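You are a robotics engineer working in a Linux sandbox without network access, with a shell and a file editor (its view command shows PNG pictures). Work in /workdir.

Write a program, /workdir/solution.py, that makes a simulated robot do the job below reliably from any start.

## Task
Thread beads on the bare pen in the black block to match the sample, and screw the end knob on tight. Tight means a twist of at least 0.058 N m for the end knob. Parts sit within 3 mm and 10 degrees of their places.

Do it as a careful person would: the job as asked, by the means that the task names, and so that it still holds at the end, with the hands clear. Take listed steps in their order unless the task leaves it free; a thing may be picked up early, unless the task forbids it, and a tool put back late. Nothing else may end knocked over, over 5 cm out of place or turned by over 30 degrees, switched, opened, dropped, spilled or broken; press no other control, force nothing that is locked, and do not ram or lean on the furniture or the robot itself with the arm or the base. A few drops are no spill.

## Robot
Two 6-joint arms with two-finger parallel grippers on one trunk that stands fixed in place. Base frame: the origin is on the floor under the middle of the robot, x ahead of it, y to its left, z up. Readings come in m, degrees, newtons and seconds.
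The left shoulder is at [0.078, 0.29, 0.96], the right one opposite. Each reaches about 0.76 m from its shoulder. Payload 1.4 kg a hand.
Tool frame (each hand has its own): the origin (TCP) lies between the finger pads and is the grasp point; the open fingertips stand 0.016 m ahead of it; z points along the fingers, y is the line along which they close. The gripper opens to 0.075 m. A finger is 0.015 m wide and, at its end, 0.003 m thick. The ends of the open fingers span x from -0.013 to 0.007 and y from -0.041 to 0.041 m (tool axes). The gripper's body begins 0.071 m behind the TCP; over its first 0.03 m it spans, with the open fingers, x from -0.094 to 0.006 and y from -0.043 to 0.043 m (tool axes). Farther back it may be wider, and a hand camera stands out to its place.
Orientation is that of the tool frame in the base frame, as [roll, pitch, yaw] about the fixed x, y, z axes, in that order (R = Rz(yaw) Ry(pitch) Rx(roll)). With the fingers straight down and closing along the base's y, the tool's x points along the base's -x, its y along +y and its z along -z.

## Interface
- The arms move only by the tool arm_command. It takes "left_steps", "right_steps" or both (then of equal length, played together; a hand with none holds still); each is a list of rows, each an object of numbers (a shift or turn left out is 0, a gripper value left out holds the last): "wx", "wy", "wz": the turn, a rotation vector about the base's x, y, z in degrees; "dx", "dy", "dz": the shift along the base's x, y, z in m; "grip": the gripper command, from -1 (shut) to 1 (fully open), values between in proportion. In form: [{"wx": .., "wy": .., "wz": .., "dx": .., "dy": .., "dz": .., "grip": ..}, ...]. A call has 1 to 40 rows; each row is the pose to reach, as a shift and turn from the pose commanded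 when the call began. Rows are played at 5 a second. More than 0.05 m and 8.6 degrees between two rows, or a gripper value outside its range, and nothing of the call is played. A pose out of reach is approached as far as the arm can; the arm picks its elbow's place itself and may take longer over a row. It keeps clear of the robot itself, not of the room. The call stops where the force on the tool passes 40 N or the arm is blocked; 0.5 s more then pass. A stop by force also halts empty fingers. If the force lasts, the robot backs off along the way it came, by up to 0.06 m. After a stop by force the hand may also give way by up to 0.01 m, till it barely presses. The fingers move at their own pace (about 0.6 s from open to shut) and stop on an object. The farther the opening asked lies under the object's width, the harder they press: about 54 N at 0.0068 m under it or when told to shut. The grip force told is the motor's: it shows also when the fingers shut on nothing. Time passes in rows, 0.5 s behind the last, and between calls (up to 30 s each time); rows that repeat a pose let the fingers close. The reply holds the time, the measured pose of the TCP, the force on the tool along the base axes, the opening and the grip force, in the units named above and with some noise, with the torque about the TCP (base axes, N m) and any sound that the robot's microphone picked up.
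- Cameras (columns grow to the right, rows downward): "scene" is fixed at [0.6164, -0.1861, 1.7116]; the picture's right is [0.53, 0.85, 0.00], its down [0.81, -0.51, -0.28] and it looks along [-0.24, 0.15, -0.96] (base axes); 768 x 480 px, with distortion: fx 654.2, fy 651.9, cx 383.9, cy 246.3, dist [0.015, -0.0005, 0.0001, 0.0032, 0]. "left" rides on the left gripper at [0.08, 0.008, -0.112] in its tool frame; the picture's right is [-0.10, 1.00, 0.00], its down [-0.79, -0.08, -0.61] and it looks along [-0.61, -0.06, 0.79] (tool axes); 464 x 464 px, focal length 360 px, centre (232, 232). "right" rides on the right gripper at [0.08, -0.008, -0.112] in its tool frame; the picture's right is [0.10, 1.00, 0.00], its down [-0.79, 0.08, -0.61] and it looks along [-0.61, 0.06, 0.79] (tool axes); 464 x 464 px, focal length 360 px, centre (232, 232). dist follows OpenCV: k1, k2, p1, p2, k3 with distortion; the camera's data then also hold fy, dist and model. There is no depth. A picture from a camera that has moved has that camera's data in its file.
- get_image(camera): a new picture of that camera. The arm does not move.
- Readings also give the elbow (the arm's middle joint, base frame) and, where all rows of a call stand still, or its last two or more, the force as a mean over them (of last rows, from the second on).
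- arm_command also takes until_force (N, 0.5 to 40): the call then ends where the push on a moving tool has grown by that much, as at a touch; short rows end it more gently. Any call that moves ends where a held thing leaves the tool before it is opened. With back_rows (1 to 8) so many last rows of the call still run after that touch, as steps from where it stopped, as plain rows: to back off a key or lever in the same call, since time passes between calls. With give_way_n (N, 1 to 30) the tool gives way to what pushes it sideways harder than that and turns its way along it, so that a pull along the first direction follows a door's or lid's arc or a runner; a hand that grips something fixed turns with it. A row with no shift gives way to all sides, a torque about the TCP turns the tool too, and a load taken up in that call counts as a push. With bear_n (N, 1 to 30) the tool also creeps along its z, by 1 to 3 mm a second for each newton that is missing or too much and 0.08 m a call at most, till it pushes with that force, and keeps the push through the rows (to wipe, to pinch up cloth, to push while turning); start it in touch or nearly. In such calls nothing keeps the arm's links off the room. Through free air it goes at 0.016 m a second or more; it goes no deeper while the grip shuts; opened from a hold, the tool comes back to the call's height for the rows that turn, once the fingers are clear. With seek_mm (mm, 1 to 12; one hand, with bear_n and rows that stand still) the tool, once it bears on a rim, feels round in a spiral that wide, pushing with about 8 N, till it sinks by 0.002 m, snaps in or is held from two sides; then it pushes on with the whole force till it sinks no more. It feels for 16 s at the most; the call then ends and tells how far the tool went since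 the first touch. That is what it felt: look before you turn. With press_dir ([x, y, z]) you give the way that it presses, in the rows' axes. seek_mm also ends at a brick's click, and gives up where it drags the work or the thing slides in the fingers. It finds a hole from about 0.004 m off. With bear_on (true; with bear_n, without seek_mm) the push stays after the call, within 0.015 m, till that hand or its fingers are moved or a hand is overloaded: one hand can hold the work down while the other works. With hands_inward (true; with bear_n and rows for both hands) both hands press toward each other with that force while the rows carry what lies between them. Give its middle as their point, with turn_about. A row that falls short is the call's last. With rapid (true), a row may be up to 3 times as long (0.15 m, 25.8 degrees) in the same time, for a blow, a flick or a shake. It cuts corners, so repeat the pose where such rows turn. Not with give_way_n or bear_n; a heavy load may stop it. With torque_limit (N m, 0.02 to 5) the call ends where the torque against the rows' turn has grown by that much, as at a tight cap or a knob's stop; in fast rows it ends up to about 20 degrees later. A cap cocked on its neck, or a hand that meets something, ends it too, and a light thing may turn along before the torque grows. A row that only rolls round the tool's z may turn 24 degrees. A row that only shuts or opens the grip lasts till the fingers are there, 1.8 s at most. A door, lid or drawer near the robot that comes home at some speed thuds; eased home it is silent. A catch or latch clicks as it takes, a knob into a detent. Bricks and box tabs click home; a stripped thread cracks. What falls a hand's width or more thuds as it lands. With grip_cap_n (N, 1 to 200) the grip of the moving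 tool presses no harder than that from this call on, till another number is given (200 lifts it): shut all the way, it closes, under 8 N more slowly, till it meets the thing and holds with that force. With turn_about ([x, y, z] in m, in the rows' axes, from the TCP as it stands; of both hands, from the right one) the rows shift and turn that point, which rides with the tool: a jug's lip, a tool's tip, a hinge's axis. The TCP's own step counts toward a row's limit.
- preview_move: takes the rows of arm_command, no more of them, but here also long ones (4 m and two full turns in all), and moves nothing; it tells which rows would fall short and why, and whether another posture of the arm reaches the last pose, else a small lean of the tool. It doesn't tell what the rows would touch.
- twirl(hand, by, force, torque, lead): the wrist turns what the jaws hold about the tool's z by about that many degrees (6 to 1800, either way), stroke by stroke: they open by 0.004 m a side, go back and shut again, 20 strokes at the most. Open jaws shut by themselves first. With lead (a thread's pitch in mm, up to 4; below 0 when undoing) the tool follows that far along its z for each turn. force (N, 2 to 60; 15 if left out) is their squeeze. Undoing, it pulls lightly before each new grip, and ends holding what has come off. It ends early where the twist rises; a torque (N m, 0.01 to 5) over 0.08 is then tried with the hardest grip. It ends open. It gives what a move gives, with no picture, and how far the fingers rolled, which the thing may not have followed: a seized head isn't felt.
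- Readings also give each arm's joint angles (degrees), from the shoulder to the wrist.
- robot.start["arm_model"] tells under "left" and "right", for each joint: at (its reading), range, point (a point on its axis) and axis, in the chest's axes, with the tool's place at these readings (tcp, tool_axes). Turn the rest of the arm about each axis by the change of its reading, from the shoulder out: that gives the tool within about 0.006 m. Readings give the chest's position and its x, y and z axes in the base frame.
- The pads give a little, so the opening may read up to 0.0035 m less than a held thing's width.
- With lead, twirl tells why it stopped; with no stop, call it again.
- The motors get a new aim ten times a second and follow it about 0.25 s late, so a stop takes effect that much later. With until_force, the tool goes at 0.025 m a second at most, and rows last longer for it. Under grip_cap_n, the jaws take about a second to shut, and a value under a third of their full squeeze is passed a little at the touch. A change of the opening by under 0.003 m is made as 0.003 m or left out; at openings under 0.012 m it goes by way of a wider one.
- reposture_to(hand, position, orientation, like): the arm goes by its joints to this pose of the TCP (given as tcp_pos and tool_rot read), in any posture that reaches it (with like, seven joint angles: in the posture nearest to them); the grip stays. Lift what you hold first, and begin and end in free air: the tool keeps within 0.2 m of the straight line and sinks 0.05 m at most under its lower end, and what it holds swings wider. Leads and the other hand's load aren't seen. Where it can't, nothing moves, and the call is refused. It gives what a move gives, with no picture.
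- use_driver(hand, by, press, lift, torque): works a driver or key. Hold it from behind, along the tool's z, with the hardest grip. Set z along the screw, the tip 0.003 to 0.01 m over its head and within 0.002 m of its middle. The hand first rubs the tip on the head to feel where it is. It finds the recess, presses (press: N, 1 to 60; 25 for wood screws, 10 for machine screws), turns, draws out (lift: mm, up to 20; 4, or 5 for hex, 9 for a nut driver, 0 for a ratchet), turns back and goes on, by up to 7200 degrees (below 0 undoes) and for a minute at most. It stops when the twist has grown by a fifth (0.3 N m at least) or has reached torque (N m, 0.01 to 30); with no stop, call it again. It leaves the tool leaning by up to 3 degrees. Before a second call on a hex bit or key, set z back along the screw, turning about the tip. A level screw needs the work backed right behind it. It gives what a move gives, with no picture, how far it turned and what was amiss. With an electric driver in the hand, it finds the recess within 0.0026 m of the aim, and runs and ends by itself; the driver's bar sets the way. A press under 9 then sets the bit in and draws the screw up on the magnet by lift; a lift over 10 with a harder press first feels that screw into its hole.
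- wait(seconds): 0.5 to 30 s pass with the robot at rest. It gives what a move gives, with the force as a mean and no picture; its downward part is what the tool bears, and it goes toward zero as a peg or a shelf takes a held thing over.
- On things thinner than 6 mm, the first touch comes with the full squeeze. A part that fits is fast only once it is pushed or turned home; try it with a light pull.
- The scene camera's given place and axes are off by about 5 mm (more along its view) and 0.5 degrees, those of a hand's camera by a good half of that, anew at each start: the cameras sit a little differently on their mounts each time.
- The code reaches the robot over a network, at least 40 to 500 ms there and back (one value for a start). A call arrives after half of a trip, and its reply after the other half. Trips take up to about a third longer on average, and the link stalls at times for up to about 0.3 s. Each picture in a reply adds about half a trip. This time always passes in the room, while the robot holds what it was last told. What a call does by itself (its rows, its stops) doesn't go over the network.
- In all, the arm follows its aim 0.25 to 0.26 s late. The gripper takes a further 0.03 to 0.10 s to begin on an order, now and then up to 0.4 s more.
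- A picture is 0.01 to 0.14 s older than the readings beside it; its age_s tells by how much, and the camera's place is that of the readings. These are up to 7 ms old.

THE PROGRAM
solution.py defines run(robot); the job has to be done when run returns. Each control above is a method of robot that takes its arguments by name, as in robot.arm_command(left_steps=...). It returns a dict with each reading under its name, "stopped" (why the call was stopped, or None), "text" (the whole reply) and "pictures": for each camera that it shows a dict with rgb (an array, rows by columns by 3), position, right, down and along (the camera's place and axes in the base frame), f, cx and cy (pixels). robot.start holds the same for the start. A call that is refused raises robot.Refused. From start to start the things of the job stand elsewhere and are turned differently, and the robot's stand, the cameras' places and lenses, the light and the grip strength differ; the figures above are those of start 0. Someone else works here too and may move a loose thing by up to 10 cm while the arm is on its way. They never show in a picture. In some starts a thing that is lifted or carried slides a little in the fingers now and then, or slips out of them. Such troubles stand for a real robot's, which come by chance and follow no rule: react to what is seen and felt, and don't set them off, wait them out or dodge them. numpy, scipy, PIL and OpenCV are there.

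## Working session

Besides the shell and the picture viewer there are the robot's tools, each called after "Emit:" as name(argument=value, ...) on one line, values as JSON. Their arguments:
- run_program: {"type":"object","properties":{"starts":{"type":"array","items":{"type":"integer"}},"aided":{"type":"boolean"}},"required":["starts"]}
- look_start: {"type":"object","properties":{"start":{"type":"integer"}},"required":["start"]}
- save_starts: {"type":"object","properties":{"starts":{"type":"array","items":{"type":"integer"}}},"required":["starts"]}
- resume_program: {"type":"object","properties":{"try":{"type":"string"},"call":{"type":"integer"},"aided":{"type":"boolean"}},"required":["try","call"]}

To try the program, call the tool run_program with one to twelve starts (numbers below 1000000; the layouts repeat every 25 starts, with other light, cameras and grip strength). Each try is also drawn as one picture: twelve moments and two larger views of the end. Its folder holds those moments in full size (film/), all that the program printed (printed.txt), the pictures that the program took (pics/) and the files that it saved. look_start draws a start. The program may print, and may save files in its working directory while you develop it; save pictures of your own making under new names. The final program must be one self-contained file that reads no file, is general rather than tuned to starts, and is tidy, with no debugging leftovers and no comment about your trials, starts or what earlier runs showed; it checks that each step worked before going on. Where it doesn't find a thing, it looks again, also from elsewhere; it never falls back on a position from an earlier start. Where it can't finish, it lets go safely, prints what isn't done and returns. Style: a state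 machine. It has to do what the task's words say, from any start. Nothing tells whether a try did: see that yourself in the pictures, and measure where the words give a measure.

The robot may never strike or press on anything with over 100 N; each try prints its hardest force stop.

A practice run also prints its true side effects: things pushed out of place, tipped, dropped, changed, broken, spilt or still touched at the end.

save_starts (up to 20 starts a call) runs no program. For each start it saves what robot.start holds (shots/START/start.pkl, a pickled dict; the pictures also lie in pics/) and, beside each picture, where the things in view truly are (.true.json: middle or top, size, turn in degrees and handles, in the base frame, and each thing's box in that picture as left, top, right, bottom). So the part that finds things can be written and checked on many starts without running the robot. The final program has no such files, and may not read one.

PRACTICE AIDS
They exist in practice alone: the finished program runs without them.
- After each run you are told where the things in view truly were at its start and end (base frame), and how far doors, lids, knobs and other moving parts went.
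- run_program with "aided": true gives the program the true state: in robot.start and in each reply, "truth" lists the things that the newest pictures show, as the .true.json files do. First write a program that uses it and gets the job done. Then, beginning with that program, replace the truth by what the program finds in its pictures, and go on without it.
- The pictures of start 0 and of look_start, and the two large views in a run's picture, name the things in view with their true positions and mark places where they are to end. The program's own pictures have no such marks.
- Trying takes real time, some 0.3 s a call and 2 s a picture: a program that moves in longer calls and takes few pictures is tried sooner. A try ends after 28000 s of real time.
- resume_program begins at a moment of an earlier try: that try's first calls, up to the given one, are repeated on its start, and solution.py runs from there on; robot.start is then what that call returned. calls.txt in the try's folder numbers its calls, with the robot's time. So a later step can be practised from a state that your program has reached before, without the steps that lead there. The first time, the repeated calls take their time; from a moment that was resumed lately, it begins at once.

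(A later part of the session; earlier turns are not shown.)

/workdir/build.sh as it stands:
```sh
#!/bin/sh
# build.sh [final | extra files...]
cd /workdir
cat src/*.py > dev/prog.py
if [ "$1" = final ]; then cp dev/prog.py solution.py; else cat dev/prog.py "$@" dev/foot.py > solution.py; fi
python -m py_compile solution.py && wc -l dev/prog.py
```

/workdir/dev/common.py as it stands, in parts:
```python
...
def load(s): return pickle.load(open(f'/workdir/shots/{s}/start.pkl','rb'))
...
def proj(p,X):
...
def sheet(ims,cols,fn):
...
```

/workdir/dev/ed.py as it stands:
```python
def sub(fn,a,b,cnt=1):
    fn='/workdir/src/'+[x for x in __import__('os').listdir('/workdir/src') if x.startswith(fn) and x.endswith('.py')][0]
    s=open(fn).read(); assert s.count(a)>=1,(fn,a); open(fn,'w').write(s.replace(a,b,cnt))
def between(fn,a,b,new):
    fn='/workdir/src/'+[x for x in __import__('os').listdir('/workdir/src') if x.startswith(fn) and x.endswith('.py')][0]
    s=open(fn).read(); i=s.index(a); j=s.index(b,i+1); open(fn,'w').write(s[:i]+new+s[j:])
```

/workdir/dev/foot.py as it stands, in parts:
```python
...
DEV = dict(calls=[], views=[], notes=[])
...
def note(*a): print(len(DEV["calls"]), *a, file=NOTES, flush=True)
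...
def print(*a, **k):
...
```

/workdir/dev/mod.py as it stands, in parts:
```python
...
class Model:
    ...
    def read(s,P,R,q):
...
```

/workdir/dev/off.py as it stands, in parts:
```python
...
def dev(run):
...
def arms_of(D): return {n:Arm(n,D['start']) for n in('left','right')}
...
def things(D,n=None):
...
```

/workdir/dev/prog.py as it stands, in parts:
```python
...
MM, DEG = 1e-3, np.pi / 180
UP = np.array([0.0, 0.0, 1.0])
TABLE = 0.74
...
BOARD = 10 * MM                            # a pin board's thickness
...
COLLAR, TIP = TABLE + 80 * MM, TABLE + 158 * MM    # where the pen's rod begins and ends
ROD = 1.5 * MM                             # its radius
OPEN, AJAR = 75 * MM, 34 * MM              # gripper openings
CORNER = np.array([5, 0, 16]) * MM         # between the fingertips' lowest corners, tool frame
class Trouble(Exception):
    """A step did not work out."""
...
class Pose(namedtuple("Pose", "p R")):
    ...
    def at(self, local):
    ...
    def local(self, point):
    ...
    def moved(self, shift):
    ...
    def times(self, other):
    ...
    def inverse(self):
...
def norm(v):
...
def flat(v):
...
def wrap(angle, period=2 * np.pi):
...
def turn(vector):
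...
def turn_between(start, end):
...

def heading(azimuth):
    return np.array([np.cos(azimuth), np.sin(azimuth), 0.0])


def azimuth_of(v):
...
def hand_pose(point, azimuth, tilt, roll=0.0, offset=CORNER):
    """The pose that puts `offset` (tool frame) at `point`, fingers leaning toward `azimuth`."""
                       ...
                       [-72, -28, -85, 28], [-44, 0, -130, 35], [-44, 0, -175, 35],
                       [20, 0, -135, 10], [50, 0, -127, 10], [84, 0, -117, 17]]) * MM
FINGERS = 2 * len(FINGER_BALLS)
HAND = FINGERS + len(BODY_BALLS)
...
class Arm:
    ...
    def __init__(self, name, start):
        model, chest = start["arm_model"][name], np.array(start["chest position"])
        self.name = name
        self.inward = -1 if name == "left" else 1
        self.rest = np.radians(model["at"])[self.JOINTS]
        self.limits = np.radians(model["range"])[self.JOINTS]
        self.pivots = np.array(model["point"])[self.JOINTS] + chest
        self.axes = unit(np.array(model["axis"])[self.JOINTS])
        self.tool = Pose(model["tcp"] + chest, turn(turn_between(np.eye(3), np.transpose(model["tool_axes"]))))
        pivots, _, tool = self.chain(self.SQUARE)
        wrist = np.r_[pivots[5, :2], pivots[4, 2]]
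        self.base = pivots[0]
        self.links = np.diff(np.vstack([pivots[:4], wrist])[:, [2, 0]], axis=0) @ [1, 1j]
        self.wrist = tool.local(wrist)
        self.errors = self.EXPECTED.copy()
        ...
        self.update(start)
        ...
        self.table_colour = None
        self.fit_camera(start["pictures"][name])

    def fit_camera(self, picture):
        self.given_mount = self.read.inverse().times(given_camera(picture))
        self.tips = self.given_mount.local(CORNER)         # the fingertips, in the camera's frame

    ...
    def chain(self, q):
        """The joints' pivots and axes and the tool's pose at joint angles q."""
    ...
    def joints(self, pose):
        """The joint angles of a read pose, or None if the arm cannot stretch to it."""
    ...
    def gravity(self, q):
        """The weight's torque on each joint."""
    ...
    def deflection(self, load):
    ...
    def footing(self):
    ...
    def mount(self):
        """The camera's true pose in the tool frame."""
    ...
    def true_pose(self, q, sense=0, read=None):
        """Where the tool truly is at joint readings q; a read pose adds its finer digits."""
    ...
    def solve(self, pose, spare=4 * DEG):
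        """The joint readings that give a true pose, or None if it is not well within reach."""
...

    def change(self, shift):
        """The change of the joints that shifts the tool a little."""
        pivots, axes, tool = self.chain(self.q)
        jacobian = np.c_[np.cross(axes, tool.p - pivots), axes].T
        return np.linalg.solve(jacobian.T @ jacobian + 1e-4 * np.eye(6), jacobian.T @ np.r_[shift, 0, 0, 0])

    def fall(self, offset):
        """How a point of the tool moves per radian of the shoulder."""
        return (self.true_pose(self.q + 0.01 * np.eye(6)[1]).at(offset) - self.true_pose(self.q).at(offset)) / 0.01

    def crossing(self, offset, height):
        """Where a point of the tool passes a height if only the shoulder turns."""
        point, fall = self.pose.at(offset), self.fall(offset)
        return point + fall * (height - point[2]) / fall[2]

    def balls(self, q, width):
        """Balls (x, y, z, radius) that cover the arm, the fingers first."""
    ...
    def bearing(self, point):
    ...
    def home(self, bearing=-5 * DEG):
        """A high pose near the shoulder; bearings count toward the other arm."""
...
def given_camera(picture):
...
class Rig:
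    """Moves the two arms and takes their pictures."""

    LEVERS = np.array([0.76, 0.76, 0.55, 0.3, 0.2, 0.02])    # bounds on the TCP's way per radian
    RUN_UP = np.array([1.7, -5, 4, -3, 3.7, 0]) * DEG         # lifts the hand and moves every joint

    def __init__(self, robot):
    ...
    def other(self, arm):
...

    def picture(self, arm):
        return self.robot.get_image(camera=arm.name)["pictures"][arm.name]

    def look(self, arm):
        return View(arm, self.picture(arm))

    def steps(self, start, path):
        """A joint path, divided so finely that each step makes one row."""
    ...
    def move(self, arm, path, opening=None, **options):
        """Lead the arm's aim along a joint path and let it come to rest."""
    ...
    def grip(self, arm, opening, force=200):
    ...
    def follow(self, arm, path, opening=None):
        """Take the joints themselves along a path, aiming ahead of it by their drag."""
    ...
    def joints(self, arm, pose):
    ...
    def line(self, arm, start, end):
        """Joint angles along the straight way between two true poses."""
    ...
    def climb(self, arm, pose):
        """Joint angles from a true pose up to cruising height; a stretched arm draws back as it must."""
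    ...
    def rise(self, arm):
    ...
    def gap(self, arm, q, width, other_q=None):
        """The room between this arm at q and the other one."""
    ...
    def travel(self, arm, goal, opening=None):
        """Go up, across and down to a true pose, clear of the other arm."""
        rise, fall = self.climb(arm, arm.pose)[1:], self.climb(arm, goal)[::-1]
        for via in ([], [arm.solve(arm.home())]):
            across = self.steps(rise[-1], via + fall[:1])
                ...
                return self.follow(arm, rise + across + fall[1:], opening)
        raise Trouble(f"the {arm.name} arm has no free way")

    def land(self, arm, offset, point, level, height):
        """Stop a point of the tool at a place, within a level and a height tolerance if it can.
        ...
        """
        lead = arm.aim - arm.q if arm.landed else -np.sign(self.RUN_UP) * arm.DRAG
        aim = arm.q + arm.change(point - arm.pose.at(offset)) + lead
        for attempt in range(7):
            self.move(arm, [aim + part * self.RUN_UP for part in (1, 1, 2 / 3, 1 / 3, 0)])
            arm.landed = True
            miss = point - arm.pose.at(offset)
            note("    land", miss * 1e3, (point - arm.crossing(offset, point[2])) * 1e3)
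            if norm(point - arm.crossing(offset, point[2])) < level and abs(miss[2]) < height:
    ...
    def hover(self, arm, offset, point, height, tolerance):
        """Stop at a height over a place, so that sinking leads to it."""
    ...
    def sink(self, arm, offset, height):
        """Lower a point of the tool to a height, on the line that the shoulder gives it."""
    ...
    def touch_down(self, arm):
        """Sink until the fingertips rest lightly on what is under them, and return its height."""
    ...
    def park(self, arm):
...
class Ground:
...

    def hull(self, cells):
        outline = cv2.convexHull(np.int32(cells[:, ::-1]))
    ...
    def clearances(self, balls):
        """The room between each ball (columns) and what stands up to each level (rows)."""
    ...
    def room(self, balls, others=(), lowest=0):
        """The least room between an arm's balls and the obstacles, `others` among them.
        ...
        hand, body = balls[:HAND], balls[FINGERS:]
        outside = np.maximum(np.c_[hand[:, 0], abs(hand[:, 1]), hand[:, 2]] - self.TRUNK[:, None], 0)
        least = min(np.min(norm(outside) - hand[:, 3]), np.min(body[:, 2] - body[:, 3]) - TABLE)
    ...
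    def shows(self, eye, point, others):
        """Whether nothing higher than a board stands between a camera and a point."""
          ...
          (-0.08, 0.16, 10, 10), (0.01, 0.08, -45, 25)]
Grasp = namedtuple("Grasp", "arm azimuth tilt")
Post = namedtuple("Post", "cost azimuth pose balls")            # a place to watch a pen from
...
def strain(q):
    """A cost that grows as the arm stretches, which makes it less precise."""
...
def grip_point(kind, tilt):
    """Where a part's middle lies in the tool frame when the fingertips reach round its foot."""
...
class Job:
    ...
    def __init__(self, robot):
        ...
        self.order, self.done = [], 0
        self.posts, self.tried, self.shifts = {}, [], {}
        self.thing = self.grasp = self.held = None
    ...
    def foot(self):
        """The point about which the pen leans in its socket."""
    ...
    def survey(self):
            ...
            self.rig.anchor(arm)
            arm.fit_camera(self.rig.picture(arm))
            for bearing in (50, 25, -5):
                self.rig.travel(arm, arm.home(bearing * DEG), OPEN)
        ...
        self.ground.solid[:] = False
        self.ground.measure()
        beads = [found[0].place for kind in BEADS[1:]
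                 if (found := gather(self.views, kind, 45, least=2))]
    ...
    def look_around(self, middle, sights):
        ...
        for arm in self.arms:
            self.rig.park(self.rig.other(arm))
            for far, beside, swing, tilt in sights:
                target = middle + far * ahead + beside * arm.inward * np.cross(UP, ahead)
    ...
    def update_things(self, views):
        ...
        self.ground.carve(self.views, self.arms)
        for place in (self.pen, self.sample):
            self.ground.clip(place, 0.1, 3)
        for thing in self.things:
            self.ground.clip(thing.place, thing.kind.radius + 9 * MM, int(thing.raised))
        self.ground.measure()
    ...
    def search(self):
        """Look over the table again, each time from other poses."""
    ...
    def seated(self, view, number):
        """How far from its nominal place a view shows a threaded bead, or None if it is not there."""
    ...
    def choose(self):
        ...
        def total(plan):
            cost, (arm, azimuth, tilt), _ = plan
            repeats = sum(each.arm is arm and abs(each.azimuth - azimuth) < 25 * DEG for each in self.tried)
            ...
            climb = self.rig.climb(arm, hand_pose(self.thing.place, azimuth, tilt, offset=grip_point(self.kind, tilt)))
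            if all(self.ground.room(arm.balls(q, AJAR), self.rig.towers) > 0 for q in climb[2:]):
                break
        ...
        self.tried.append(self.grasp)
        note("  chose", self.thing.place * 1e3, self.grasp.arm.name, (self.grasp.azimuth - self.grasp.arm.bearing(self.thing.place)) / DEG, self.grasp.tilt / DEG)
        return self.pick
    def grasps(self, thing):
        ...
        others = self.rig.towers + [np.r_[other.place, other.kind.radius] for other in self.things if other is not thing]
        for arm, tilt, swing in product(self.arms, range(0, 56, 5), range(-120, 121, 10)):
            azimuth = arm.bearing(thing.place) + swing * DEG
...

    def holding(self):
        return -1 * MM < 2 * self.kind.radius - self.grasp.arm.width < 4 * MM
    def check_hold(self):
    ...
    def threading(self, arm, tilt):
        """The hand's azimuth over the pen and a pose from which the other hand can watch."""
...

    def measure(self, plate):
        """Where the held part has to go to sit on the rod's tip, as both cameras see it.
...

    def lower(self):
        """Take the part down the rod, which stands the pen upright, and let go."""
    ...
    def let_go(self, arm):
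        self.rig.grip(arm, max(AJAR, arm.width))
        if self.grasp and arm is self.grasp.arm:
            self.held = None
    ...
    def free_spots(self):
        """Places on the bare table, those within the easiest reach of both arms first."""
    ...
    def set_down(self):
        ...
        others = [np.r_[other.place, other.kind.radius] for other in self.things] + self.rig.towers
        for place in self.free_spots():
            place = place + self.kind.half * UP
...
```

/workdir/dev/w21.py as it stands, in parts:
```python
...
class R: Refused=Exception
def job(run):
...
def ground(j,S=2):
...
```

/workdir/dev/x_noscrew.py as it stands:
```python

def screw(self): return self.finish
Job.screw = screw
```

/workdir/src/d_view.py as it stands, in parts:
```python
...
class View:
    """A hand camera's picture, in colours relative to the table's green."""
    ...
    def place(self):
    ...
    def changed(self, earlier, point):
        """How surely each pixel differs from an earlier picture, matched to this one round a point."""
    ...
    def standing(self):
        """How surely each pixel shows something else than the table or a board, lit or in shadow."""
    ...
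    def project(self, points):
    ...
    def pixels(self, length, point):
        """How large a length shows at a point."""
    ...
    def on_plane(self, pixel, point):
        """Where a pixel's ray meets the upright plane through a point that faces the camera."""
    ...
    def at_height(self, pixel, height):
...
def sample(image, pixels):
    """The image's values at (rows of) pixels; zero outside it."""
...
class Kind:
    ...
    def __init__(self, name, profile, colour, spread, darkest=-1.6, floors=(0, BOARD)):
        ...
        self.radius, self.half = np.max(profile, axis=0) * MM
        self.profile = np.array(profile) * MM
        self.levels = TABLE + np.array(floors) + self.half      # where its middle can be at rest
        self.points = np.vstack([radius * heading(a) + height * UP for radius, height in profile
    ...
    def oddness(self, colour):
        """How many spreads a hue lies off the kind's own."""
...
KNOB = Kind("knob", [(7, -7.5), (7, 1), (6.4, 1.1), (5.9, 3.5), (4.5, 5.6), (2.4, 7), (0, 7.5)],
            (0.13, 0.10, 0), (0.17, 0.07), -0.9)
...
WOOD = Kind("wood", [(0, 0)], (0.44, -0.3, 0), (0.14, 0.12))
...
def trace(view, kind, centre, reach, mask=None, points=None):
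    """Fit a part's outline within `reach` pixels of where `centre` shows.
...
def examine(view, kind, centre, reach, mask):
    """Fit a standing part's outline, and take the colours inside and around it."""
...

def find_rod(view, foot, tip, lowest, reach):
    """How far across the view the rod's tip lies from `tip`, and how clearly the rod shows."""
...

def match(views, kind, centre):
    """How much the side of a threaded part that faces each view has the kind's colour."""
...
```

```bash
cd /workdir/dev; cat > t.py <<'E'
from w21 import *
D,j=job('031_start112'); a=j.arms[1]
print(a.links, np.abs(a.links), np.angle(a.links)/DEG, a.base, a.wrist)
for e in (5,10,15,20,24,30):
    q=a.SQUARE.copy(); q[2]=e*DEG; p=a.chain(q)[0]; print(e, norm(p[3]-p[1]))
t=min(j.things,key=lambda t:t.place[0])
for tilt in (0,10,20,30):
    out=''
    for sw in range(-120,121,15):
        pose=hand_pose(t.place,a.bearing(t.place)+sw*DEG,tilt*DEG,offset=grip_point(t.kind,tilt*DEG)); q=a.solve(pose)
        if q is None:
            q=a.joints(a.footing().inverse().times(pose)); q=q-a.deflection(a.gravity(q)); out+=' L%d'%np.argmin(np.minimum(q-a.limits[:,0],a.limits[:,1]-q))+'(%.0f)'%(np.min(np.minimum(q-a.limits[:,0],a.limits[:,1]-q))/DEG)
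        else:
            b=a.balls(q,AJAR); c=j.ground.clearances(b); c[-1,HAND+4:]=9; k=np.unravel_index(c.argmin(),c.shape); out+=' %.0f[%d,%d,%.0f]'%(j.ground.room(b)*1e3,*k,c.min()*1e3)
    print(tilt,out)
E
python t.py
```

```text
[ 0.04+0.02j  0.26-0.j    0.06+0.24j -0.07+0.j  ] [0.05 0.26 0.25 0.07] [ 26.11  -0.01  76.25 179.95] [ 0.06 -0.3   0.92] [-0.04 -0.   -0.17]
5 0.5147574052555609
10 0.5159827315567556
15 0.5162263716374796
20 0.5154878609834767
24 0.5141907872520468
30 0.5110718894452173
0  -28[6,32,-1] -28[6,32,5] -28[6,32,13] -25[6,39,20] -9[6,39,16] -2[6,39,12] -7[6,39,12] -7[6,39,8] -8[5,28,-8] -13[5,28,-13] -7[5,28,7] -7[6,39,15] -7[6,39,15] -7[6,39,20] -3[6,39,24] -6[6,32,21] -15[6,32,14]
10  L5(3) -28[6,32,9] -28[6,32,9] -21[6,32,9] -10[6,32,12] -8[6,32,11] -17[6,32,11] -17[6,32,14] -17[4,28,3] -17[5,27,-1] -17[5,27,16] -17[6,32,16] -17[6,32,16] -15[6,32,17] -6[6,32,17] -9[6,32,17] L5(1)
20  L5(-7) -28[4,23,14] -24[6,32,20] -17[6,32,11] -11[6,32,6] -14[6,31,-4] -17[6,31,-12] -17[6,31,-16] -20[6,31,-20] -20[6,31,-20] -17[6,31,-16] -17[6,31,-10] -17[6,31,-2] -13[6,32,4] -14[6,32,13] -13[6,32,19] L5(-9)
30  L5(-17) L5(-4) -14[6,39,17] -13[2,28,24] -12[6,32,10] -19[6,31,-6] L2(3) L2(-0) L2(-1) L2(-1) L2(2) -28[6,31,-28] -25[6,31,-10] -25[6,32,7] -22[6,39,19] L5(-6) L5(-19)
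```

```bash
cd /workdir/dev; cat > t.py <<'E'
from common import *
ims=[]
for s in (12,24):
    S=load(s); p=S['pictures']['scene']; im=cv2.resize(p['rgb'],None,fx=1.2,fy=1.2)
    for z,c in ((.865,(255,0,0)),(.74,(0,255,255))):
        P=proj(p,np.array([[0,-.45,z],[.165,-.45,z],[.165,.45,z],[0,.45,z]]))*1.2
        cv2.polylines(im,[np.int32(P)],False,c,1)
    ims.append(im)
sheet(ims,2,'a.png')
E
python t.py
```

```text
(no output)
```

View /workdir/dev/a.png

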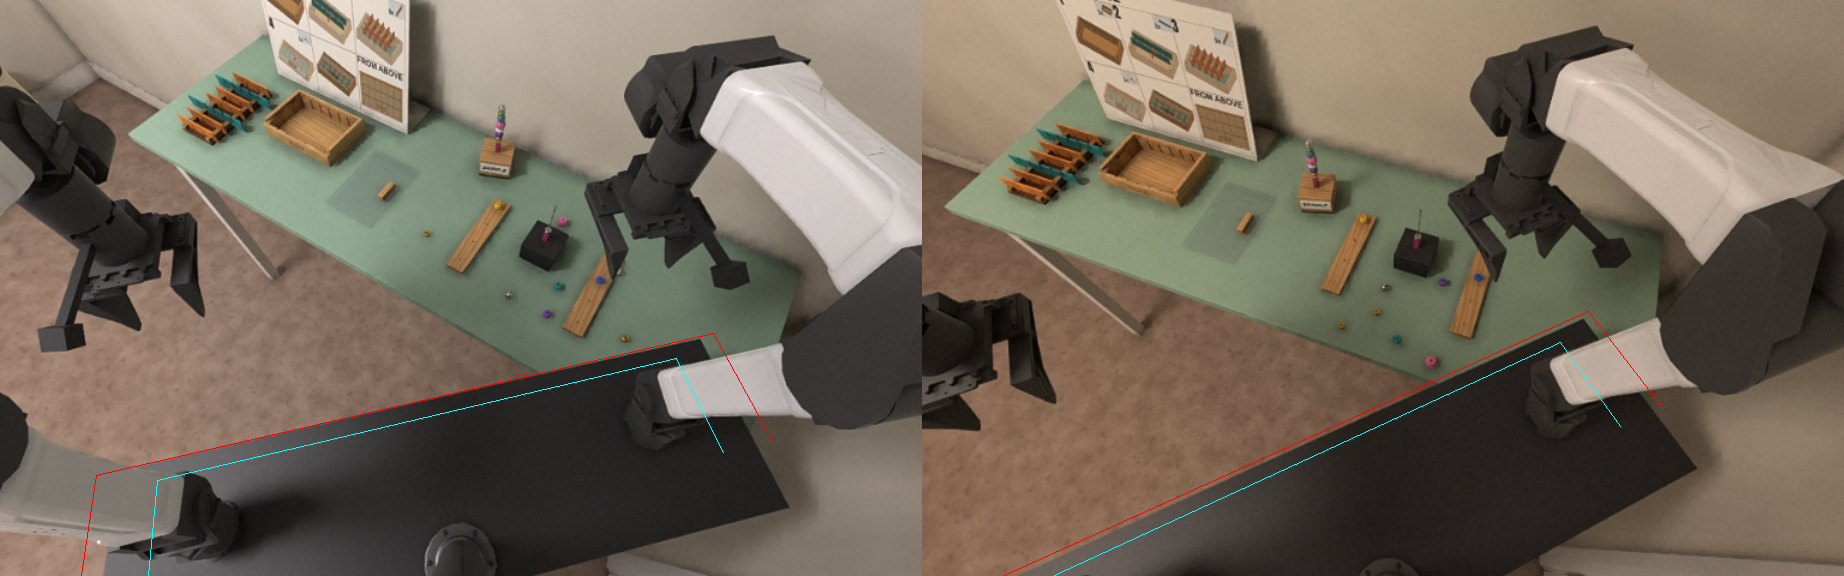

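```bash
cd /workdir/dev; cp -r ../src src_031; cat > e6.py <<'E'
from ed import *
# ---- arm
sub('b','''        self.fit_camera(start["pictures"][name])

    def fit_camera(self, picture):
        self.given_mount = self.read.inverse().times(given_camera(picture))
''','''        self.given_mount = self.read.inverse().times(given_camera(start["pictures"][name]))
''')
sub('g','''            arm.fit_camera(self.rig.picture(arm))
''','')
sub('b','[84, 0, -117, 17]','[84, 0, -117, 14]')
between('c','    def picture(self, arm):','    def steps','''    def look(self, arm):
        return View(arm, self.robot.get_image(camera=arm.name)["pictures"][arm.name])

''')
between('c','        for via in ([], [arm.solve','        raise Trouble(f"the {arm.name} arm has no free way")','''        for via in [[]] + [[arm.solve(arm.home(bearing * DEG))] for bearing in (-5, 25)]:
            across = self.steps(rise[-1], via + fall[:1])
            rooms = [min(self.gap(arm, q, arm.width) - 0.012, self.ground.room(arm.balls(q, arm.width), self.towers))
                     for q in rise[-1:] + across]
            if min(rooms) > min(0, rooms[0] - 2 * MM):
                return self.follow(arm, rise + across + fall[1:], opening)
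''')
# ---- ground
between('f','    TRUNK =','    def hull','''    TRUNK = np.array([[0.162, 0.45, 0.865], [0.06, 0.15, 2]])    # corners of the robot's plate and mast
    LEVELS = np.array([2, 36, 56, 90, 130, 175]) * MM    # heights that are tested
    TOPS = np.r_[17 * MM, LEVELS[2:], 0.3, np.inf]        # of what is left there; then the walls

    def __init__(self):
        self.cells = np.dstack(np.indices(self.SIZE)) * self.CELL + self.ORIGIN
        self.trunk, self.distances = self.TRUNK, None

    def over(self, height):
        return np.dstack([self.cells, np.full(self.SIZE, TABLE + height)])

    def carve(self, views, arms):
        self.trunk = self.TRUNK + np.mean([arm.errors[12:15] for arm in arms], axis=0) * [1, 0, 1]
        free = np.array([np.any([sample(view.table, view.project(self.over(height))) > 0.9 for view in views], axis=0)
                         for height in self.LEVELS])
        self.wood = sum(sample(2 * view.mask(WOOD) - 1, view.project(self.over(BOARD))) for view in views) > 0
        top = cv2.morphologyEx(np.uint8(free[0]), cv2.MORPH_OPEN, np.ones((7, 7)))
        _, labels, stats, _ = cv2.connectedComponentsWithStats(top)
        corners = np.argwhere(labels == 1 + stats[1:, 4].argmax())
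        stand = np.vstack([(arm.base[:2] + 0.13 * heading(a)[:2] - self.ORIGIN) / self.CELL
                           for arm in arms for a in np.arange(8) * np.pi / 4])
        self.top, self.room_mask = self.hull(corners), self.hull(np.vstack([corners, stand]))
        inner = (cv2.erode(self.top, np.ones((7, 7))) > 0) & (self.cells[..., 0] > self.trunk[0, 0] + 0.02)
        self.solid = ~np.logical_or.accumulate(free) & inner
        self.solid[1:] = [cv2.morphologyEx(np.uint8(level), cv2.MORPH_OPEN, np.ones((5, 5))) for level in self.solid[1:]]

    def clip(self, place, radius, level):
        """Forget what stands round a place from a level up, boards apart; balls stand for it instead."""
        near = norm(self.cells - place[:2]) < radius
        self.solid[level:, near] = False
        self.solid[0] |= near & self.wood

''')
sub('f','self.TRUNK[:, None]','self.trunk[:, None]')
sub('g','self.ground.clip(place, 0.1, 3)','self.ground.clip(place, 0.1, 2)')
sub('g','self.ground.clip(thing.place, thing.kind.radius + 9 * MM, int(thing.raised))','self.ground.clip(thing.place, thing.kind.radius + 12 * MM, 0)')
# ---- pick
sub('d','''        self.profile = np.array(profile) * MM
''','''        self.profile, self.opening = np.array(profile) * MM, 2 * self.radius + 12 * MM
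''')
sub('g','self.ground.room(arm.balls(q, AJAR), self.rig.towers) > 0 for q in climb[2:]','self.ground.room(arm.balls(q, self.kind.opening), self.rig.towers) > 0 for q in climb[2:]')
between('g','        for arm, tilt, swing in product(self.arms, range(0, 56, 5)','    def holding(self)','''        for arm, tilt, swing in product(self.arms, TILTS, range(-120, 121, 10)):
            azimuth = arm.bearing(thing.place) + swing * DEG
            pose = hand_pose(thing.place, azimuth, tilt * DEG, offset=grip_point(thing.kind, tilt * DEG))
            q = arm.solve(pose, 2 * DEG)
            room = -1 if q is None else self.ground.room(arm.balls(q, thing.kind.opening), others, int(thing.raised))
            if room > 0 and self.ground.shows(pose.times(arm.mount()).p + ABOVE, thing.place, others):
                cost = abs(tilt - 36) / 8 + abs(swing) / 40 + strain(q) / 2 + 0.5 * max(0, 10 - room / MM)
                yield cost, Grasp(arm, azimuth, tilt * DEG)

    def pick(self):
        """Close in on the part under the hand's camera, take it and lift it.

        A view from above and the height at which the fingertips touch down give the part's place;
        the flat view from between the fingers only centres it sideways.
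        """
        arm, azimuth, tilt = self.grasp
        thing, kind, offset = self.thing, self.kind, grip_point(self.kind, tilt)
        self.rig.park(self.rig.other(arm))
        self.rig.travel(arm, hand_pose(thing.place + ABOVE, azimuth, tilt, offset=offset), kind.opening)
        self.things.remove(thing)
        above = self.sight(thing.place, 15 * MM)
        if above.share < (0.2 if kind is KNOB else 0.6) or kind.oddness(above.colour) > 1.3:
            raise Trouble(f"the {kind.name} is no longer where it was")
        place = above.view.at_height(above.pixel, thing.place[2])
        self.rig.hover(arm, offset, place, 20 * MM, 2.5 * MM)
        self.rig.sink(arm, offset, place[2] + 3 * MM)
        height = self.rig.touch_down(arm) + kind.half
        if abs(height - place[2]) > 6 * MM:
            raise Trouble("the fingertips meet something at another height than the part's foot")
        place = above.view.at_height(above.pixel, height)
        close = self.sight(place, 3 * MM)
        if close.share > 0.6:
            side = close.view.across(place)
            place += side * (side @ (close.view.on_plane(close.pixel, place) - place))
        self.rig.land(arm, offset, place, 1.3 * MM, 0.9 * MM)
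        if norm(place - arm.pose.at(offset)) > 2.5 * MM:
            raise Trouble("the fingers do not get to the part")
        self.rig.grip(arm, 0)
        self.held = arm.pose.local(place) * [1, 0, 1]
        self.check_hold()
        self.rig.rise(arm)
        return self.align if self.threading(arm, tilt) else self.set_down

    def sight(self, place, reach):
        """The picking hand's sighting of its part within reach of a place."""
        view, kind = self.rig.look(self.grasp.arm), self.kind
        mask = np.maximum(view.standing(), np.maximum(view.mask(kind), 0.4 * (kind is KNOB)))
        seen = examine(view, kind, place, view.pixels(reach, place), mask)
        if reach > 5 * MM:
            seen = examine(view, kind, view.at_height(seen.pixel, place[2]), 3, mask)
        note("  sight", view.id, kind.name, view.at_height(seen.pixel, place[2]) * 1e3, "%.2f %.2f" % (seen.share, kind.oddness(seen.colour)), seen.pixel - view.project(place))
        return seen

''')
sub('g','''Grasp = namedtuple''','''TILTS = (0, 10, 20, 25, 30, 35, 40, 45, 48, 51, 54)             # of a picking hand, in degrees
ABOVE = 55 * MM * UP                                            # from where it looks at its part
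TRIALS = np.array([0, 0, 0.9, -0.9, 0, 1.5, -1.5]) * MM         # lengthwise offsets of the tries at the rod
Grasp = namedtuple''')
# ---- align
between('d','def find_rod','def match','''def find_rod(views, foot, tip, lowest, reach):
    """How far across some like views the rod's tip lies from `tip`, and how clearly the rod shows."""
    side, offsets = views[0].across(tip), np.arange(-reach, reach, 0.1 * MM)
    heights = np.arange(max(lowest, tip[2] - 30 * MM), tip[2] - 1.5 * MM, 0.5 * MM)
    part = ((heights - foot[2]) / (tip[2] - foot[2]))[:, None, None]
    grid = foot + part * (tip - foot + offsets[:, None] * side)
    flank = ROD + 2.2 / views[0].pixels(1, tip)
    scores = []
    for view in views:
        left, *inner, right = [sample(view.smooth, view.project(grid + way * side)) / norm(view.smooth_table)
                               for way in (-flank, *np.linspace(-ROD, ROD, 7), flank)]
        ridge = np.mean([np.minimum(np.minimum(norm(each - left), norm(each - right)), 0.15) for each in inner], axis=0)
        scores.append(np.mean(ridge - 0.3 * np.minimum(norm(left - right), 0.2), axis=0))
    score = np.mean(scores, axis=0)
    return offsets[score.argmax()], score.max()


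''')
between('g','    def measure(self, plate):','    def lower(self):','''    def rod_offset(self, views):
        """How far across some like views the rod's tip lies from the pen's axis, and how much higher."""
        side = views[0].across(self.tip)
        bead = self.seated(views[0], self.done - 1) if TIP - self.seat < 20 * MM else None
        guess, reach = (np.zeros(3), 9 * MM) if bead is None else (bead, 1.5 * MM)
        offset, clear = find_rod(views, self.foot, self.tip + flat(guess), self.seat + 2 * MM, reach)
        note("  ", views[-1].id, "rod %.1f %.3f" % ((guess @ side + offset) * 1e3, clear))
        if clear > 0.01:
            return guess + offset * side
        if bead is None:
            raise Trouble(f"the {views[0].arm.name} camera does not show the rod")
        return guess

    def measure(self, plate):
        """Where the held part has to go to sit on the rod's tip, as both cameras see it.

        The plate is the watching camera's picture from before the part came down.
        """
        arm, kind = self.grasp.arm, self.kind
        own, watch, part = self.rig.look(arm), self.rig.look(plate.arm), arm.pose.at(self.held)
        bounds = [1, arm.width / 2 + 0.2 * MM, 1]
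        points = np.clip(kind.points @ arm.pose.R, np.negative(bounds), bounds) @ arm.pose.R.T
        fit = trace(own, kind, part, own.pixels(3 * MM, part), points=points)
        slid = own.on_plane(fit.pixel, part) - part if fit.share > 0.35 else np.zeros(3)
        note("  ", own.id, "part", 1e3 * (own.on_plane(fit.pixel, part) - part), "%.2f" % fit.share)
        mask = (watch.mask(kind) + 0.5) * watch.changed(plate, part - 15 * MM * UP) - 0.5
        fit = trace(watch, kind, part + slid, watch.pixels(4.5 * MM, part), mask)
        note("  ", watch.id, "part", 1e3 * (watch.on_plane(fit.pixel, part) - part), "%.2f" % fit.share)
        DEV.setdefault("fits", []).append(dict(view=watch.id, own=own.id, plate=plate.id, part=part, points=points, kind=kind.name, tip=self.tip, seat=self.seat, done=self.done))
        if fit.share < 0.12:
            raise Trouble(f"the {watch.arm.name} camera does not show the {kind.name} over the rod")
        shift, rod = watch.on_plane(fit.pixel, part) - part, self.rod_offset([plate, watch])
        sides = np.array([own.across(self.tip), plate.across(self.tip)])
        offsets = np.sum(sides * [self.rod_offset([own]) - slid, rod - shift], axis=1)
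        level = np.r_[np.linalg.solve(sides[:, :2], offsets), 0]
        height = plate.on_plane(plate.project(self.tip + rod - shift), self.tip + level)[2] if rod[2] else TIP
        return flat(self.tip) + level + (height + kind.half) * UP

    def align(self):
        """Carry the part over the rod and line it up with the tip."""
        arm, _, tilt = self.grasp
        way, watcher = self.threading(arm, tilt), self.rig.other(arm)
        if way is None:
            raise Trouble("there is no room over the pen")
        note("  thread", (way.azimuth - arm.bearing(self.pen)) / DEG, wrap(way.azimuth - azimuth_of(way.watch.R[:, 2])) / DEG, way.cost, norm(way.watch.times(watcher.mount()).p - self.tip))
        self.rig.park(watcher)
        self.rig.travel(arm, hand_pose(self.tip + 40 * MM * UP, way.azimuth, tilt, offset=self.held))
        self.rig.travel(watcher, way.watch, OPEN)
        plate, trial = self.rig.look(watcher), TRIALS[self.failures["align", self.done]] * heading(way.azimuth)
        target, targets = self.tip + self.kind.half * UP, []
        for tolerance in [3 * MM] + [0.4 * MM] * 6:
            self.check_hold()
            self.rig.hover(arm, self.held, target, 7 * MM, tolerance)
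            targets.append(self.measure(plate) + trial)
            target = np.median(targets[-3:], axis=0)
            miss = target - arm.crossing(self.held, target[2])
            note("  miss %.2f" % (norm(miss) * 1e3), (targets[-1] - self.tip) * 1e3)
            if norm(miss) < 0.5 * MM and norm(flat(targets[-1] - target)) < 1 * MM:
                self.set_on_rod(target[2])
                return self.lower
        raise Trouble("the part does not line up with the rod")

    def set_on_rod(self, height):
        """Sink the part past the height at which the rod's tip would stop it."""
        arm = self.grasp.arm
        depth, least = (7 * MM, 2.5 * MM) if self.kind is KNOB else (12 * MM, 5 * MM)
        self.in_doubt = True
        self.rig.sink(arm, self.held, height - depth)
        note("  sunk", (arm.pose.at(self.held) - flat(self.tip) - height * UP) * 1e3)
        if arm.pose.at(self.held)[2] < height - least:
            return
        if self.kind is KNOB:           # a knob that the thread has caught would lift the pen
            self.rig.follow(arm, self.rig.line(arm, arm.pose, arm.pose.moved(12 * MM * UP)))
            if self.seated(self.rig.look(arm), self.done - 1) is None:
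                return self.rig.sink(arm, self.held, height - depth)
        self.in_doubt = False
        raise Trouble(f"the {self.kind.name} did not go onto the rod")

''')
sub('g','self.posts, self.tried, self.shifts = {}, [], {}','self.posts, self.tried = {}, []')
sub('g','''        self.rig.grip(arm, max(AJAR, arm.width))
        if self.grasp and''','''        self.rig.grip(arm, min(arm.width + 12 * MM, OPEN))
        if self.grasp and''')
between('g','        for place in self.free_spots():','                self.rig.park(self.rig.other(arm))\n                self.rig.travel(arm, pose.moved(8','''        for place, swing in product(self.free_spots(), np.radians([0, 25, -25])):
            place = place + self.kind.half * UP
            pose = hand_pose(place, arm.bearing(place) + swing, tilt, offset=self.held)
            q = arm.solve(pose)
            if (q is not None and self.ground.room(arm.balls(q, AJAR), others) > -1 * MM
                    and self.ground.room(arm.balls(q, AJAR) + [0, 0, 0.01, 0.01], others) > -1 * MM):
''')
E
python e6.py; cd ..; ./build.sh dev/x_noscrew.py; cd dev; python w21.py 031_start{101,103,108,112,120,123}
```

```text
1497 dev/prog.py
031_start101 spots 30 yellow(559,87)*:171 blue(507,-172)*:239 teal(449,15):359 white(382,-63):437 purple(342,-131):426 pink(604,-36):8 knob(683,-43):10 gold(357,27):446 gold(411,-231):274
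031_start103 spots 32 blue(606,28)*:81 pink(431,72):367 yellow(459,247)*:202 purple(524,205):117 teal(398,31):440 white(427,-34):436 gold(477,-31):366 knob(514,29):243 gold(574,-133):165
031_start108 spots 32 yellow(568,-229)*:174 purple(366,-306):176 blue(348,-374)*:208 pink(342,-149):377 gold(335,-269):249 gold(418,-36):443 white(268,-258):156 teal(205,-429):7 knob(291,-181):256
031_start112 spots 32 yellow(552,-225)*:176 teal(341,-289):214 blue(332,-371)*:207 white(346,-410)*:203 gold(525,-63):277 knob(346,-193):315 pink(487,-348):115 purple(289,-250):210 gold(210,-375):3
031_start120 spots 31 gold(437,-78)*:342 gold(394,56):264 white(409,-14):355 teal(332,-162):376 pink(290,-43):326 yellow(511,194)*:164 blue(537,-120)*:244 purple(286,52):313 knob(542,90):67
031_start123 spots 37 purple(546,213):22 blue(553,-19)*:185 yellow(605,241)*:127 pink(425,122):342 gold(583,44):51 gold(465,162):280 teal(497,353):228 knob(707,-35):3 white(429,-86):415
```

View /workdir/dev/a.png

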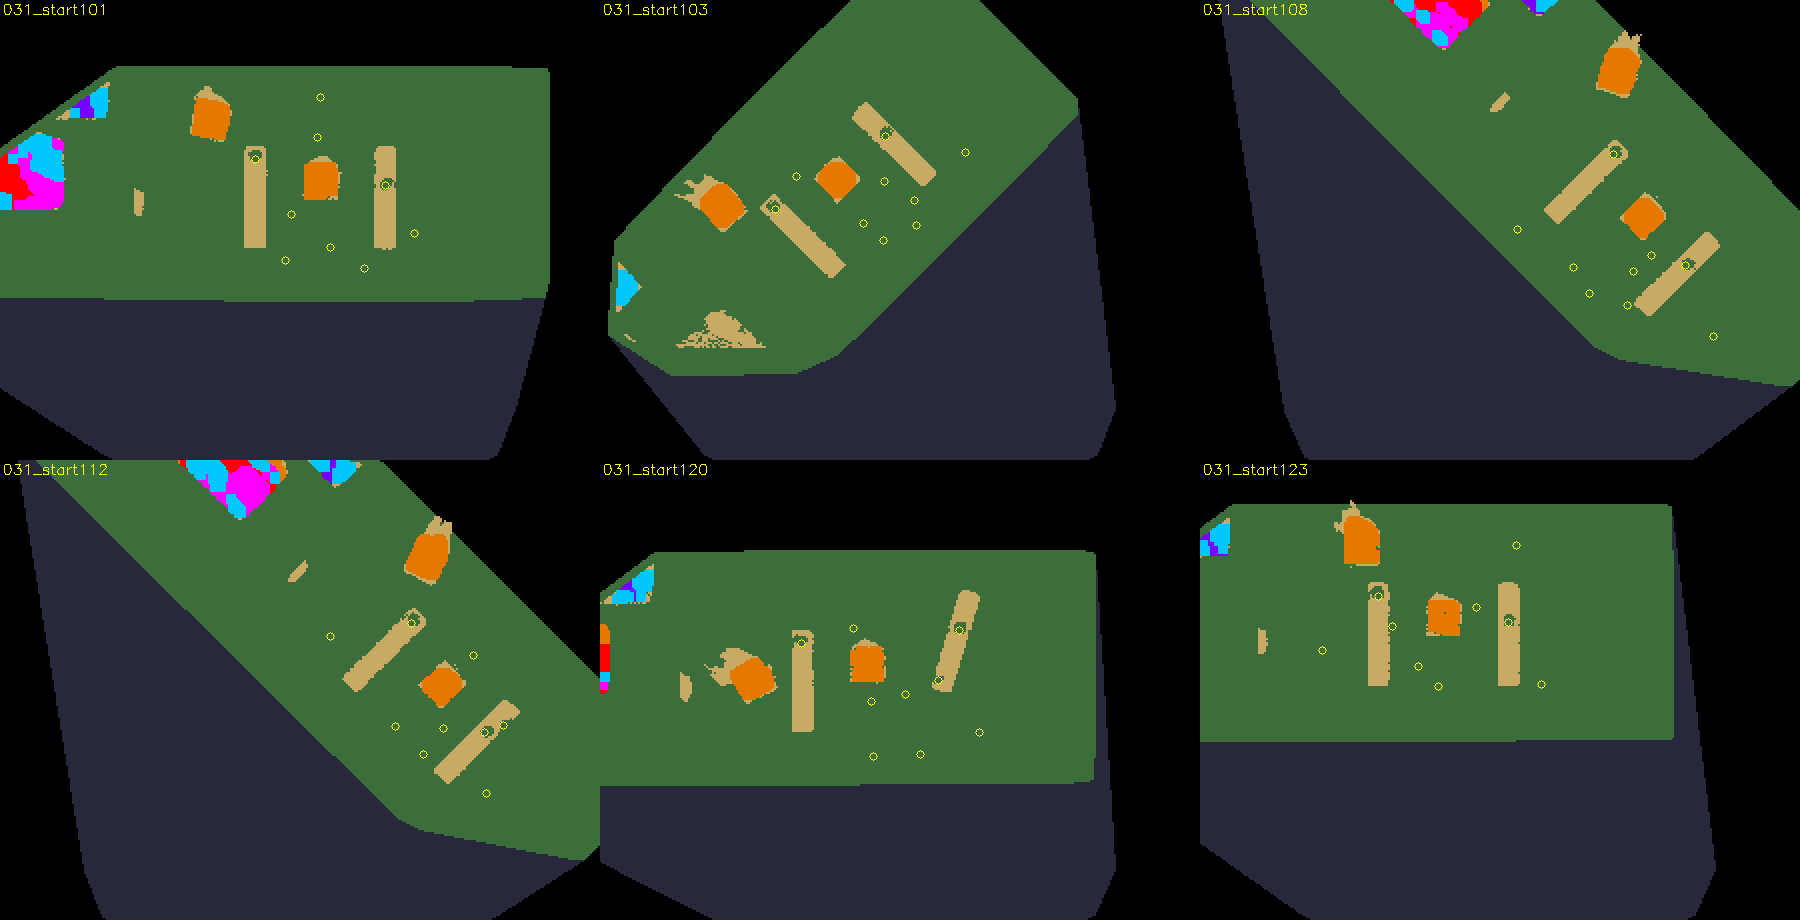

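```bash
cd /workdir/dev; cat > t.py <<'E'
from off import *
D=dev('031_start112'); a=arms_of(D)['right']
for z in (.745,.91):
  for r,tilt,sw in ((.18,0,-60),(.25,35,0),(.25,35,60),(.35,35,0),(.35,35,-80),(.35,35,80),(.5,35,0),(.5,35,50),(.5,35,-50),(.6,35,0),(.69,50,0)):
    p=flat(a.base)+r*heading(0)+z*UP; pose=hand_pose(p,sw*DEG,tilt*DEG); q=a.solve(pose)
    if q is None: continue
    F=turn(UP*sw*DEG); d=(a.true_pose(q+Rig.RUN_UP).at(CORNER)-a.true_pose(q).at(CORNER))@F
    a.q=q; f=a.fall(CORNER)@F
    out=[]
    for w in ((-3,3.7),(3,3.7)):
        J=np.array([(a.true_pose(q+1e-3*e).at(CORNER)-a.true_pose(q).at(CORNER))/1e-3 for e in np.eye(6)]).T
        out.append(np.linalg.solve(J[:,:3],.025*UP-J[:,3:5]@np.radians(w))/DEG)
    print(z,r,tilt,sw,'runup(fw,side,up)',(d*1e3).round(0),'fall',f/-f[2],'straight',*out)
E
python t.py
```

```text
0.745 0.18 0 -60 runup(fw,side,up) [ 4. -6.  3.] fall [-0.91 -1.02 -1.  ] straight [  3.79 -15.86   8.52] [  3.79 -11.36   3.24]
0.745 0.25 35 0 runup(fw,side,up) [-2. -4. 12.] fall [-0.94  0.   -1.  ] straight [ 2.67 -9.65  5.85] [  2.67 -10.15   3.09]
0.745 0.25 35 60 runup(fw,side,up) [-5.  1.  7.] fall [-0.26  0.93 -1.  ] straight [  2.68 -11.57   6.6 ] [ 2.69 -9.59  2.52]
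0.745 0.35 35 0 runup(fw,side,up) [-2. -1. 18.] fall [-0.65  0.   -1.  ] straight [ 1.91 -6.55  4.62] [ 1.91 -6.25  1.37]
0.745 0.35 35 -80 runup(fw,side,up) [ 1.  3. 20.] fall [ 0.01 -0.66 -1.  ] straight [ 1.89 -6.49  5.24] [ 1.89 -3.94  0.5 ]
0.745 0.35 35 80 runup(fw,side,up) [-1.  0. 12.] fall [ 0.01  0.66 -1.  ] straight [ 1.89 -8.05  5.44] [ 1.89 -5.5   0.7 ]
0.745 0.5 35 0 runup(fw,side,up) [ 2.  3. 27.] fall [-0.45  0.   -1.  ] straight [ 1.34 -5.04  4.44] [ 1.34 -3.8   0.26]
0.745 0.5 35 50 runup(fw,side,up) [ 5. -1. 23.] fall [-0.25  0.37 -1.  ] straight [ 1.31 -6.    5.28] [ 1.32 -3.93  0.28]
0.745 0.5 35 -50 runup(fw,side,up) [-1.  5. 29.] fall [-0.25 -0.37 -1.  ] straight [ 1.32 -4.88  4.65] [ 1.32 -2.81 -0.35]
0.745 0.6 35 0 runup(fw,side,up) [ 7.  6. 33.] fall [-0.37  0.   -1.  ] straight [ 1.11 -5.17  5.54] [ 1.11 -2.83 -0.32]
0.745 0.69 50 0 runup(fw,side,up) [ 9.  9. 39.] fall [-0.33  0.   -1.  ] straight [ 0.97 -5.67  6.99] [ 0.97 -2.93  0.09]
0.91 0.18 0 -60 runup(fw,side,up) [ 2. -8. -5.] fall [-0.2  -0.23 -1.  ] straight [  3.79 -16.92   4.66] [ 3.79 -6.74 -1.9 ]
0.91 0.25 35 0 runup(fw,side,up) [-3. -4.  1.] fall [-0.21  0.   -1.  ] straight [  2.67 -11.85   4.56] [ 2.67 -5.06 -1.66]
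0.91 0.25 35 60 runup(fw,side,up) [-6.  3. -2.] fall [-0.06  0.21 -1.  ] straight [  2.68 -11.77   3.85] [ 2.69 -5.36 -2.  ]
0.91 0.35 35 0 runup(fw,side,up) [-5. -1. 10.] fall [-0.15  0.   -1.  ] straight [ 1.91 -6.86  3.33] [ 1.91 -3.47 -1.74]
0.91 0.35 35 -80 runup(fw,side,up) [ 1. -2. 15.] fall [ 0.   -0.15 -1.  ] straight [ 1.89 -6.67  3.96] [ 1.89 -2.38 -1.7 ]
0.91 0.35 35 80 runup(fw,side,up) [-1.  6.  7.] fall [ 0.    0.15 -1.  ] straight [ 1.89 -7.61  3.29] [ 1.89 -3.32 -2.38]
0.91 0.5 35 0 runup(fw,side,up) [-4.  3. 23.] fall [-0.1  0.  -1. ] straight [ 1.34 -4.77  3.34] [ 1.34 -2.04 -2.17]
0.91 0.5 35 50 runup(fw,side,up) [ 2.  3. 20.] fall [-0.06  0.09 -1.  ] straight [ 1.31 -5.54  3.9 ] [ 1.31 -2.15 -2.46]
0.91 0.5 35 -50 runup(fw,side,up) [-4.  1. 26.] fall [-0.06 -0.09 -1.  ] straight [ 1.32 -4.66  3.73] [ 1.32 -1.28 -2.62]
0.91 0.6 35 0 runup(fw,side,up) [ 2.  6. 32.] fall [-0.09  0.   -1.  ] straight [ 1.11 -5.06  5.17] [ 1.11 -0.8  -3.64]
```

```bash
cd /workdir/dev; cat > e7.py <<'E'
from ed import *
between('b','    def change(self, shift):','    def fall','''    def change(self, shift):
        """The change of the joints that shifts the tool a little."""
        start, q = self.chain(self.q)[2], self.q
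        for _ in range(3):
            pivots, axes, tool = self.chain(q)
            miss = np.r_[start.p + shift - tool.p, turn_between(tool.R, start.R)]
            q = q + damped(np.c_[np.cross(axes, tool.p - pivots), axes].T, miss, 2e-4)
        return q - self.q

    def run_up(self, q):
        """A change that moves every joint but the last, and lifts the fingertips straight up."""
        pivots, axes, tool = self.chain(q)
        levers, wrist = np.cross(axes, tool.at(CORNER) - pivots).T, np.array([-3, 3.7, 0]) * DEG
        return np.r_[damped(levers[:, :3], 22 * MM * UP - levers[:, 3:] @ wrist, 5e-4), wrist]

''')
sub('a','''def heading(azimuth):''','''def damped(matrix, wanted, damping):
    return np.linalg.solve(matrix.T @ matrix + damping * np.eye(matrix.shape[1]), matrix.T @ wanted)


def heading(azimuth):''')
sub('c','''    RUN_UP = np.array([1.7, -5, 4, -3, 3.7, 0]) * DEG         # lifts the hand and moves every joint
''','')
between('c','        lead = arm.aim - arm.q if arm.landed','            arm.landed = True','''        aim = arm.q + arm.change(point - arm.pose.at(offset))
        run_up = arm.run_up(aim)
        aim += arm.aim - arm.q if arm.landed else -np.sign(run_up) * arm.DRAG
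        for attempt in range(7):
            self.move(arm, [aim + part * run_up for part in (1, 1, 2 / 3, 1 / 3, 0)])
''')
between('f','    def clip(self','    def hull','''    def forget(self, pens, parts):
        """Take out the pens above their blocks and the loose parts; balls stand for them instead."""
        for place in pens:
            self.solid[2:, norm(self.cells - place[:2]) < 0.1] = False
        for part in parts:
            self.solid[0, (norm(self.cells - part.place[:2]) < part.kind.radius + 12 * MM) & ~self.wood] = False

''')
between('g','        for place in (self.pen, self.sample):\n            self.ground.clip','        self.ground.measure()\n        self.posts','''        self.ground.forget([self.pen, self.sample], self.things)
''')
sub('d','self.profile, self.opening = np.array(profile) * MM, 2 * self.radius + 12 * MM','self.profile = np.array(profile) * MM')
sub('g','"arm azimuth tilt")','"arm azimuth tilt opening")')
sub('g','cost, (arm, azimuth, tilt), _ = plan','cost, (arm, azimuth, tilt, _), _ = plan')
sub('g','''            arm, azimuth, tilt = self.grasp
            climb''','''            arm, azimuth, tilt, opening = self.grasp
            climb''')
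sub('g','arm.balls(q, self.kind.opening)','arm.balls(q, opening)')
between('g','            room = -1 if q is None','    def pick','''            if q is None or not self.ground.shows(pose.times(arm.mount()).p + ABOVE, thing.place, others):
                continue
            for spare, penalty in ((21 * MM, 0), (11 * MM, 2)):
                opening = 2 * thing.kind.radius + spare
                room = self.ground.room(arm.balls(q, opening), others, int(thing.raised))
                if room > 0:
                    cost = abs(tilt - 36) / 8 + abs(swing) / 40 + strain(q) / 2 + 0.5 * max(0, 10 - room / MM)
                    yield cost + penalty, Grasp(arm, azimuth, tilt * DEG, opening)
                if room > 10 * MM:
                    break

''')
sub('g','''        arm, azimuth, tilt = self.grasp
        thing, kind''','''        arm, azimuth, tilt, opening = self.grasp
        thing, kind''')
sub('g','offset=offset), kind.opening)','offset=offset), opening)')
sub('g','''        self.rig.hover(arm, offset, place, 20 * MM, 2.5 * MM)
        self.rig.sink(arm, offset, place[2] + 3 * MM)
''','''        self.rig.land(arm, offset, place + 22 * MM * UP, 3 * MM, 3 * MM)
        self.rig.hover(arm, offset, place, 2.5 * MM, 2.5 * MM)
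''')
sub('g','arm, _, tilt = self.grasp','arm, tilt = self.grasp.arm, self.grasp.tilt',5)
sub('g','self.grasp.tilt / DEG)','self.grasp.tilt / DEG, self.grasp.opening * 1e3)')
E
python e7.py; cd ..; ./build.sh dev/x_noscrew.py; cat dev/x_noscrew.py; cd dev; cat > w15.py <<'E'
import sys,glob,re
import numpy as np
for run in sys.argv[1:]:
  for fn in sorted(glob.glob(f'/workdir/runs/{run}*/notes.txt')):
    print(fn.split('/')[-2]); cur=None; ch=''; kind=''; T=0
    for l in open(fn):
        v=lambda k=0: np.array([float(x) for x in re.findall(r'\[(.*?)\]',l)[k].split()])
        w=l.split()
        if ' chose ' in l: ch='%s s%.0f t%.0f o%.0f'%(w[-4][0],float(w[-3]),float(w[-2]),float(w[-1]))
        if ' touch ' in l: T=float(w[3])-740
        if ' sight ' in l: kind=w[3]
        if ' thread ' in l: cur=dict(P=[],M=[],L=0,R=[],C=[],T=[],th='%.0f/%.0f/%.0f'%(float(w[2]),abs(float(w[3])),100*float(w[5])))
        if '##' in l and not re.search('is on the rod|sample:|calls ',l) and not (cur and '## align' in l): print('   ',l.strip(),'|',kind,ch)
        if cur is None: continue
        if ' land ' in l: cur['L']+=1
        if ' part ' in l and '##' not in l: cur['P'].append(v()); cur['R'].append(float(w[-1]))
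        if ' rod ' in l and '##' not in l: cur['C'].append(float(w[-1]))
        if ' miss ' in l: cur['M'].append('%.1f'%float(w[2])); cur['T'].append(v())
        if ' sunk ' in l or '## align' in l:
            P=np.array(cur['P']); f=lambda a:'%.1f,%.1f,%.1f'%tuple(a); R=np.array(cur['R'])
            if cur['T']: print(' %-6s %-15s %+.0f %s own %s obs %s sd %.1f sh %.1f rod %.2f L%d m %s'%(kind,ch,T,cur['th'],f(np.median(P[::2],0)),f(np.median(P[1::2],0)),np.linalg.norm(np.std(cur['T'],0)[:2]),R[1::2].min(),min(cur['C']),cur['L'],' '.join(cur['M'])), 'sunk %.1f'%v()[2] if ' sunk ' in l else l.split('align:')[1].strip())
            else: print('   ',l.strip())
            cur=None
E
python w21.py 031_start{112,123}
```

```text
1514 dev/prog.py

def screw(self): return self.finish
Job.screw = screw
031_start112 spots 32 yellow(552,-225)*:200 teal(341,-289):280 blue(332,-371)*:296 white(346,-410)*:279 gold(525,-63):337 knob(346,-193):360 pink(487,-348):181 purple(289,-250):273 gold(210,-375):6
031_start123 spots 37 purple(546,213):29 blue(553,-19)*:191 yellow(605,241)*:136 pink(425,122):383 gold(583,44):87 gold(465,162):347 teal(497,353):252 knob(707,-35):6 white(429,-86):486
```

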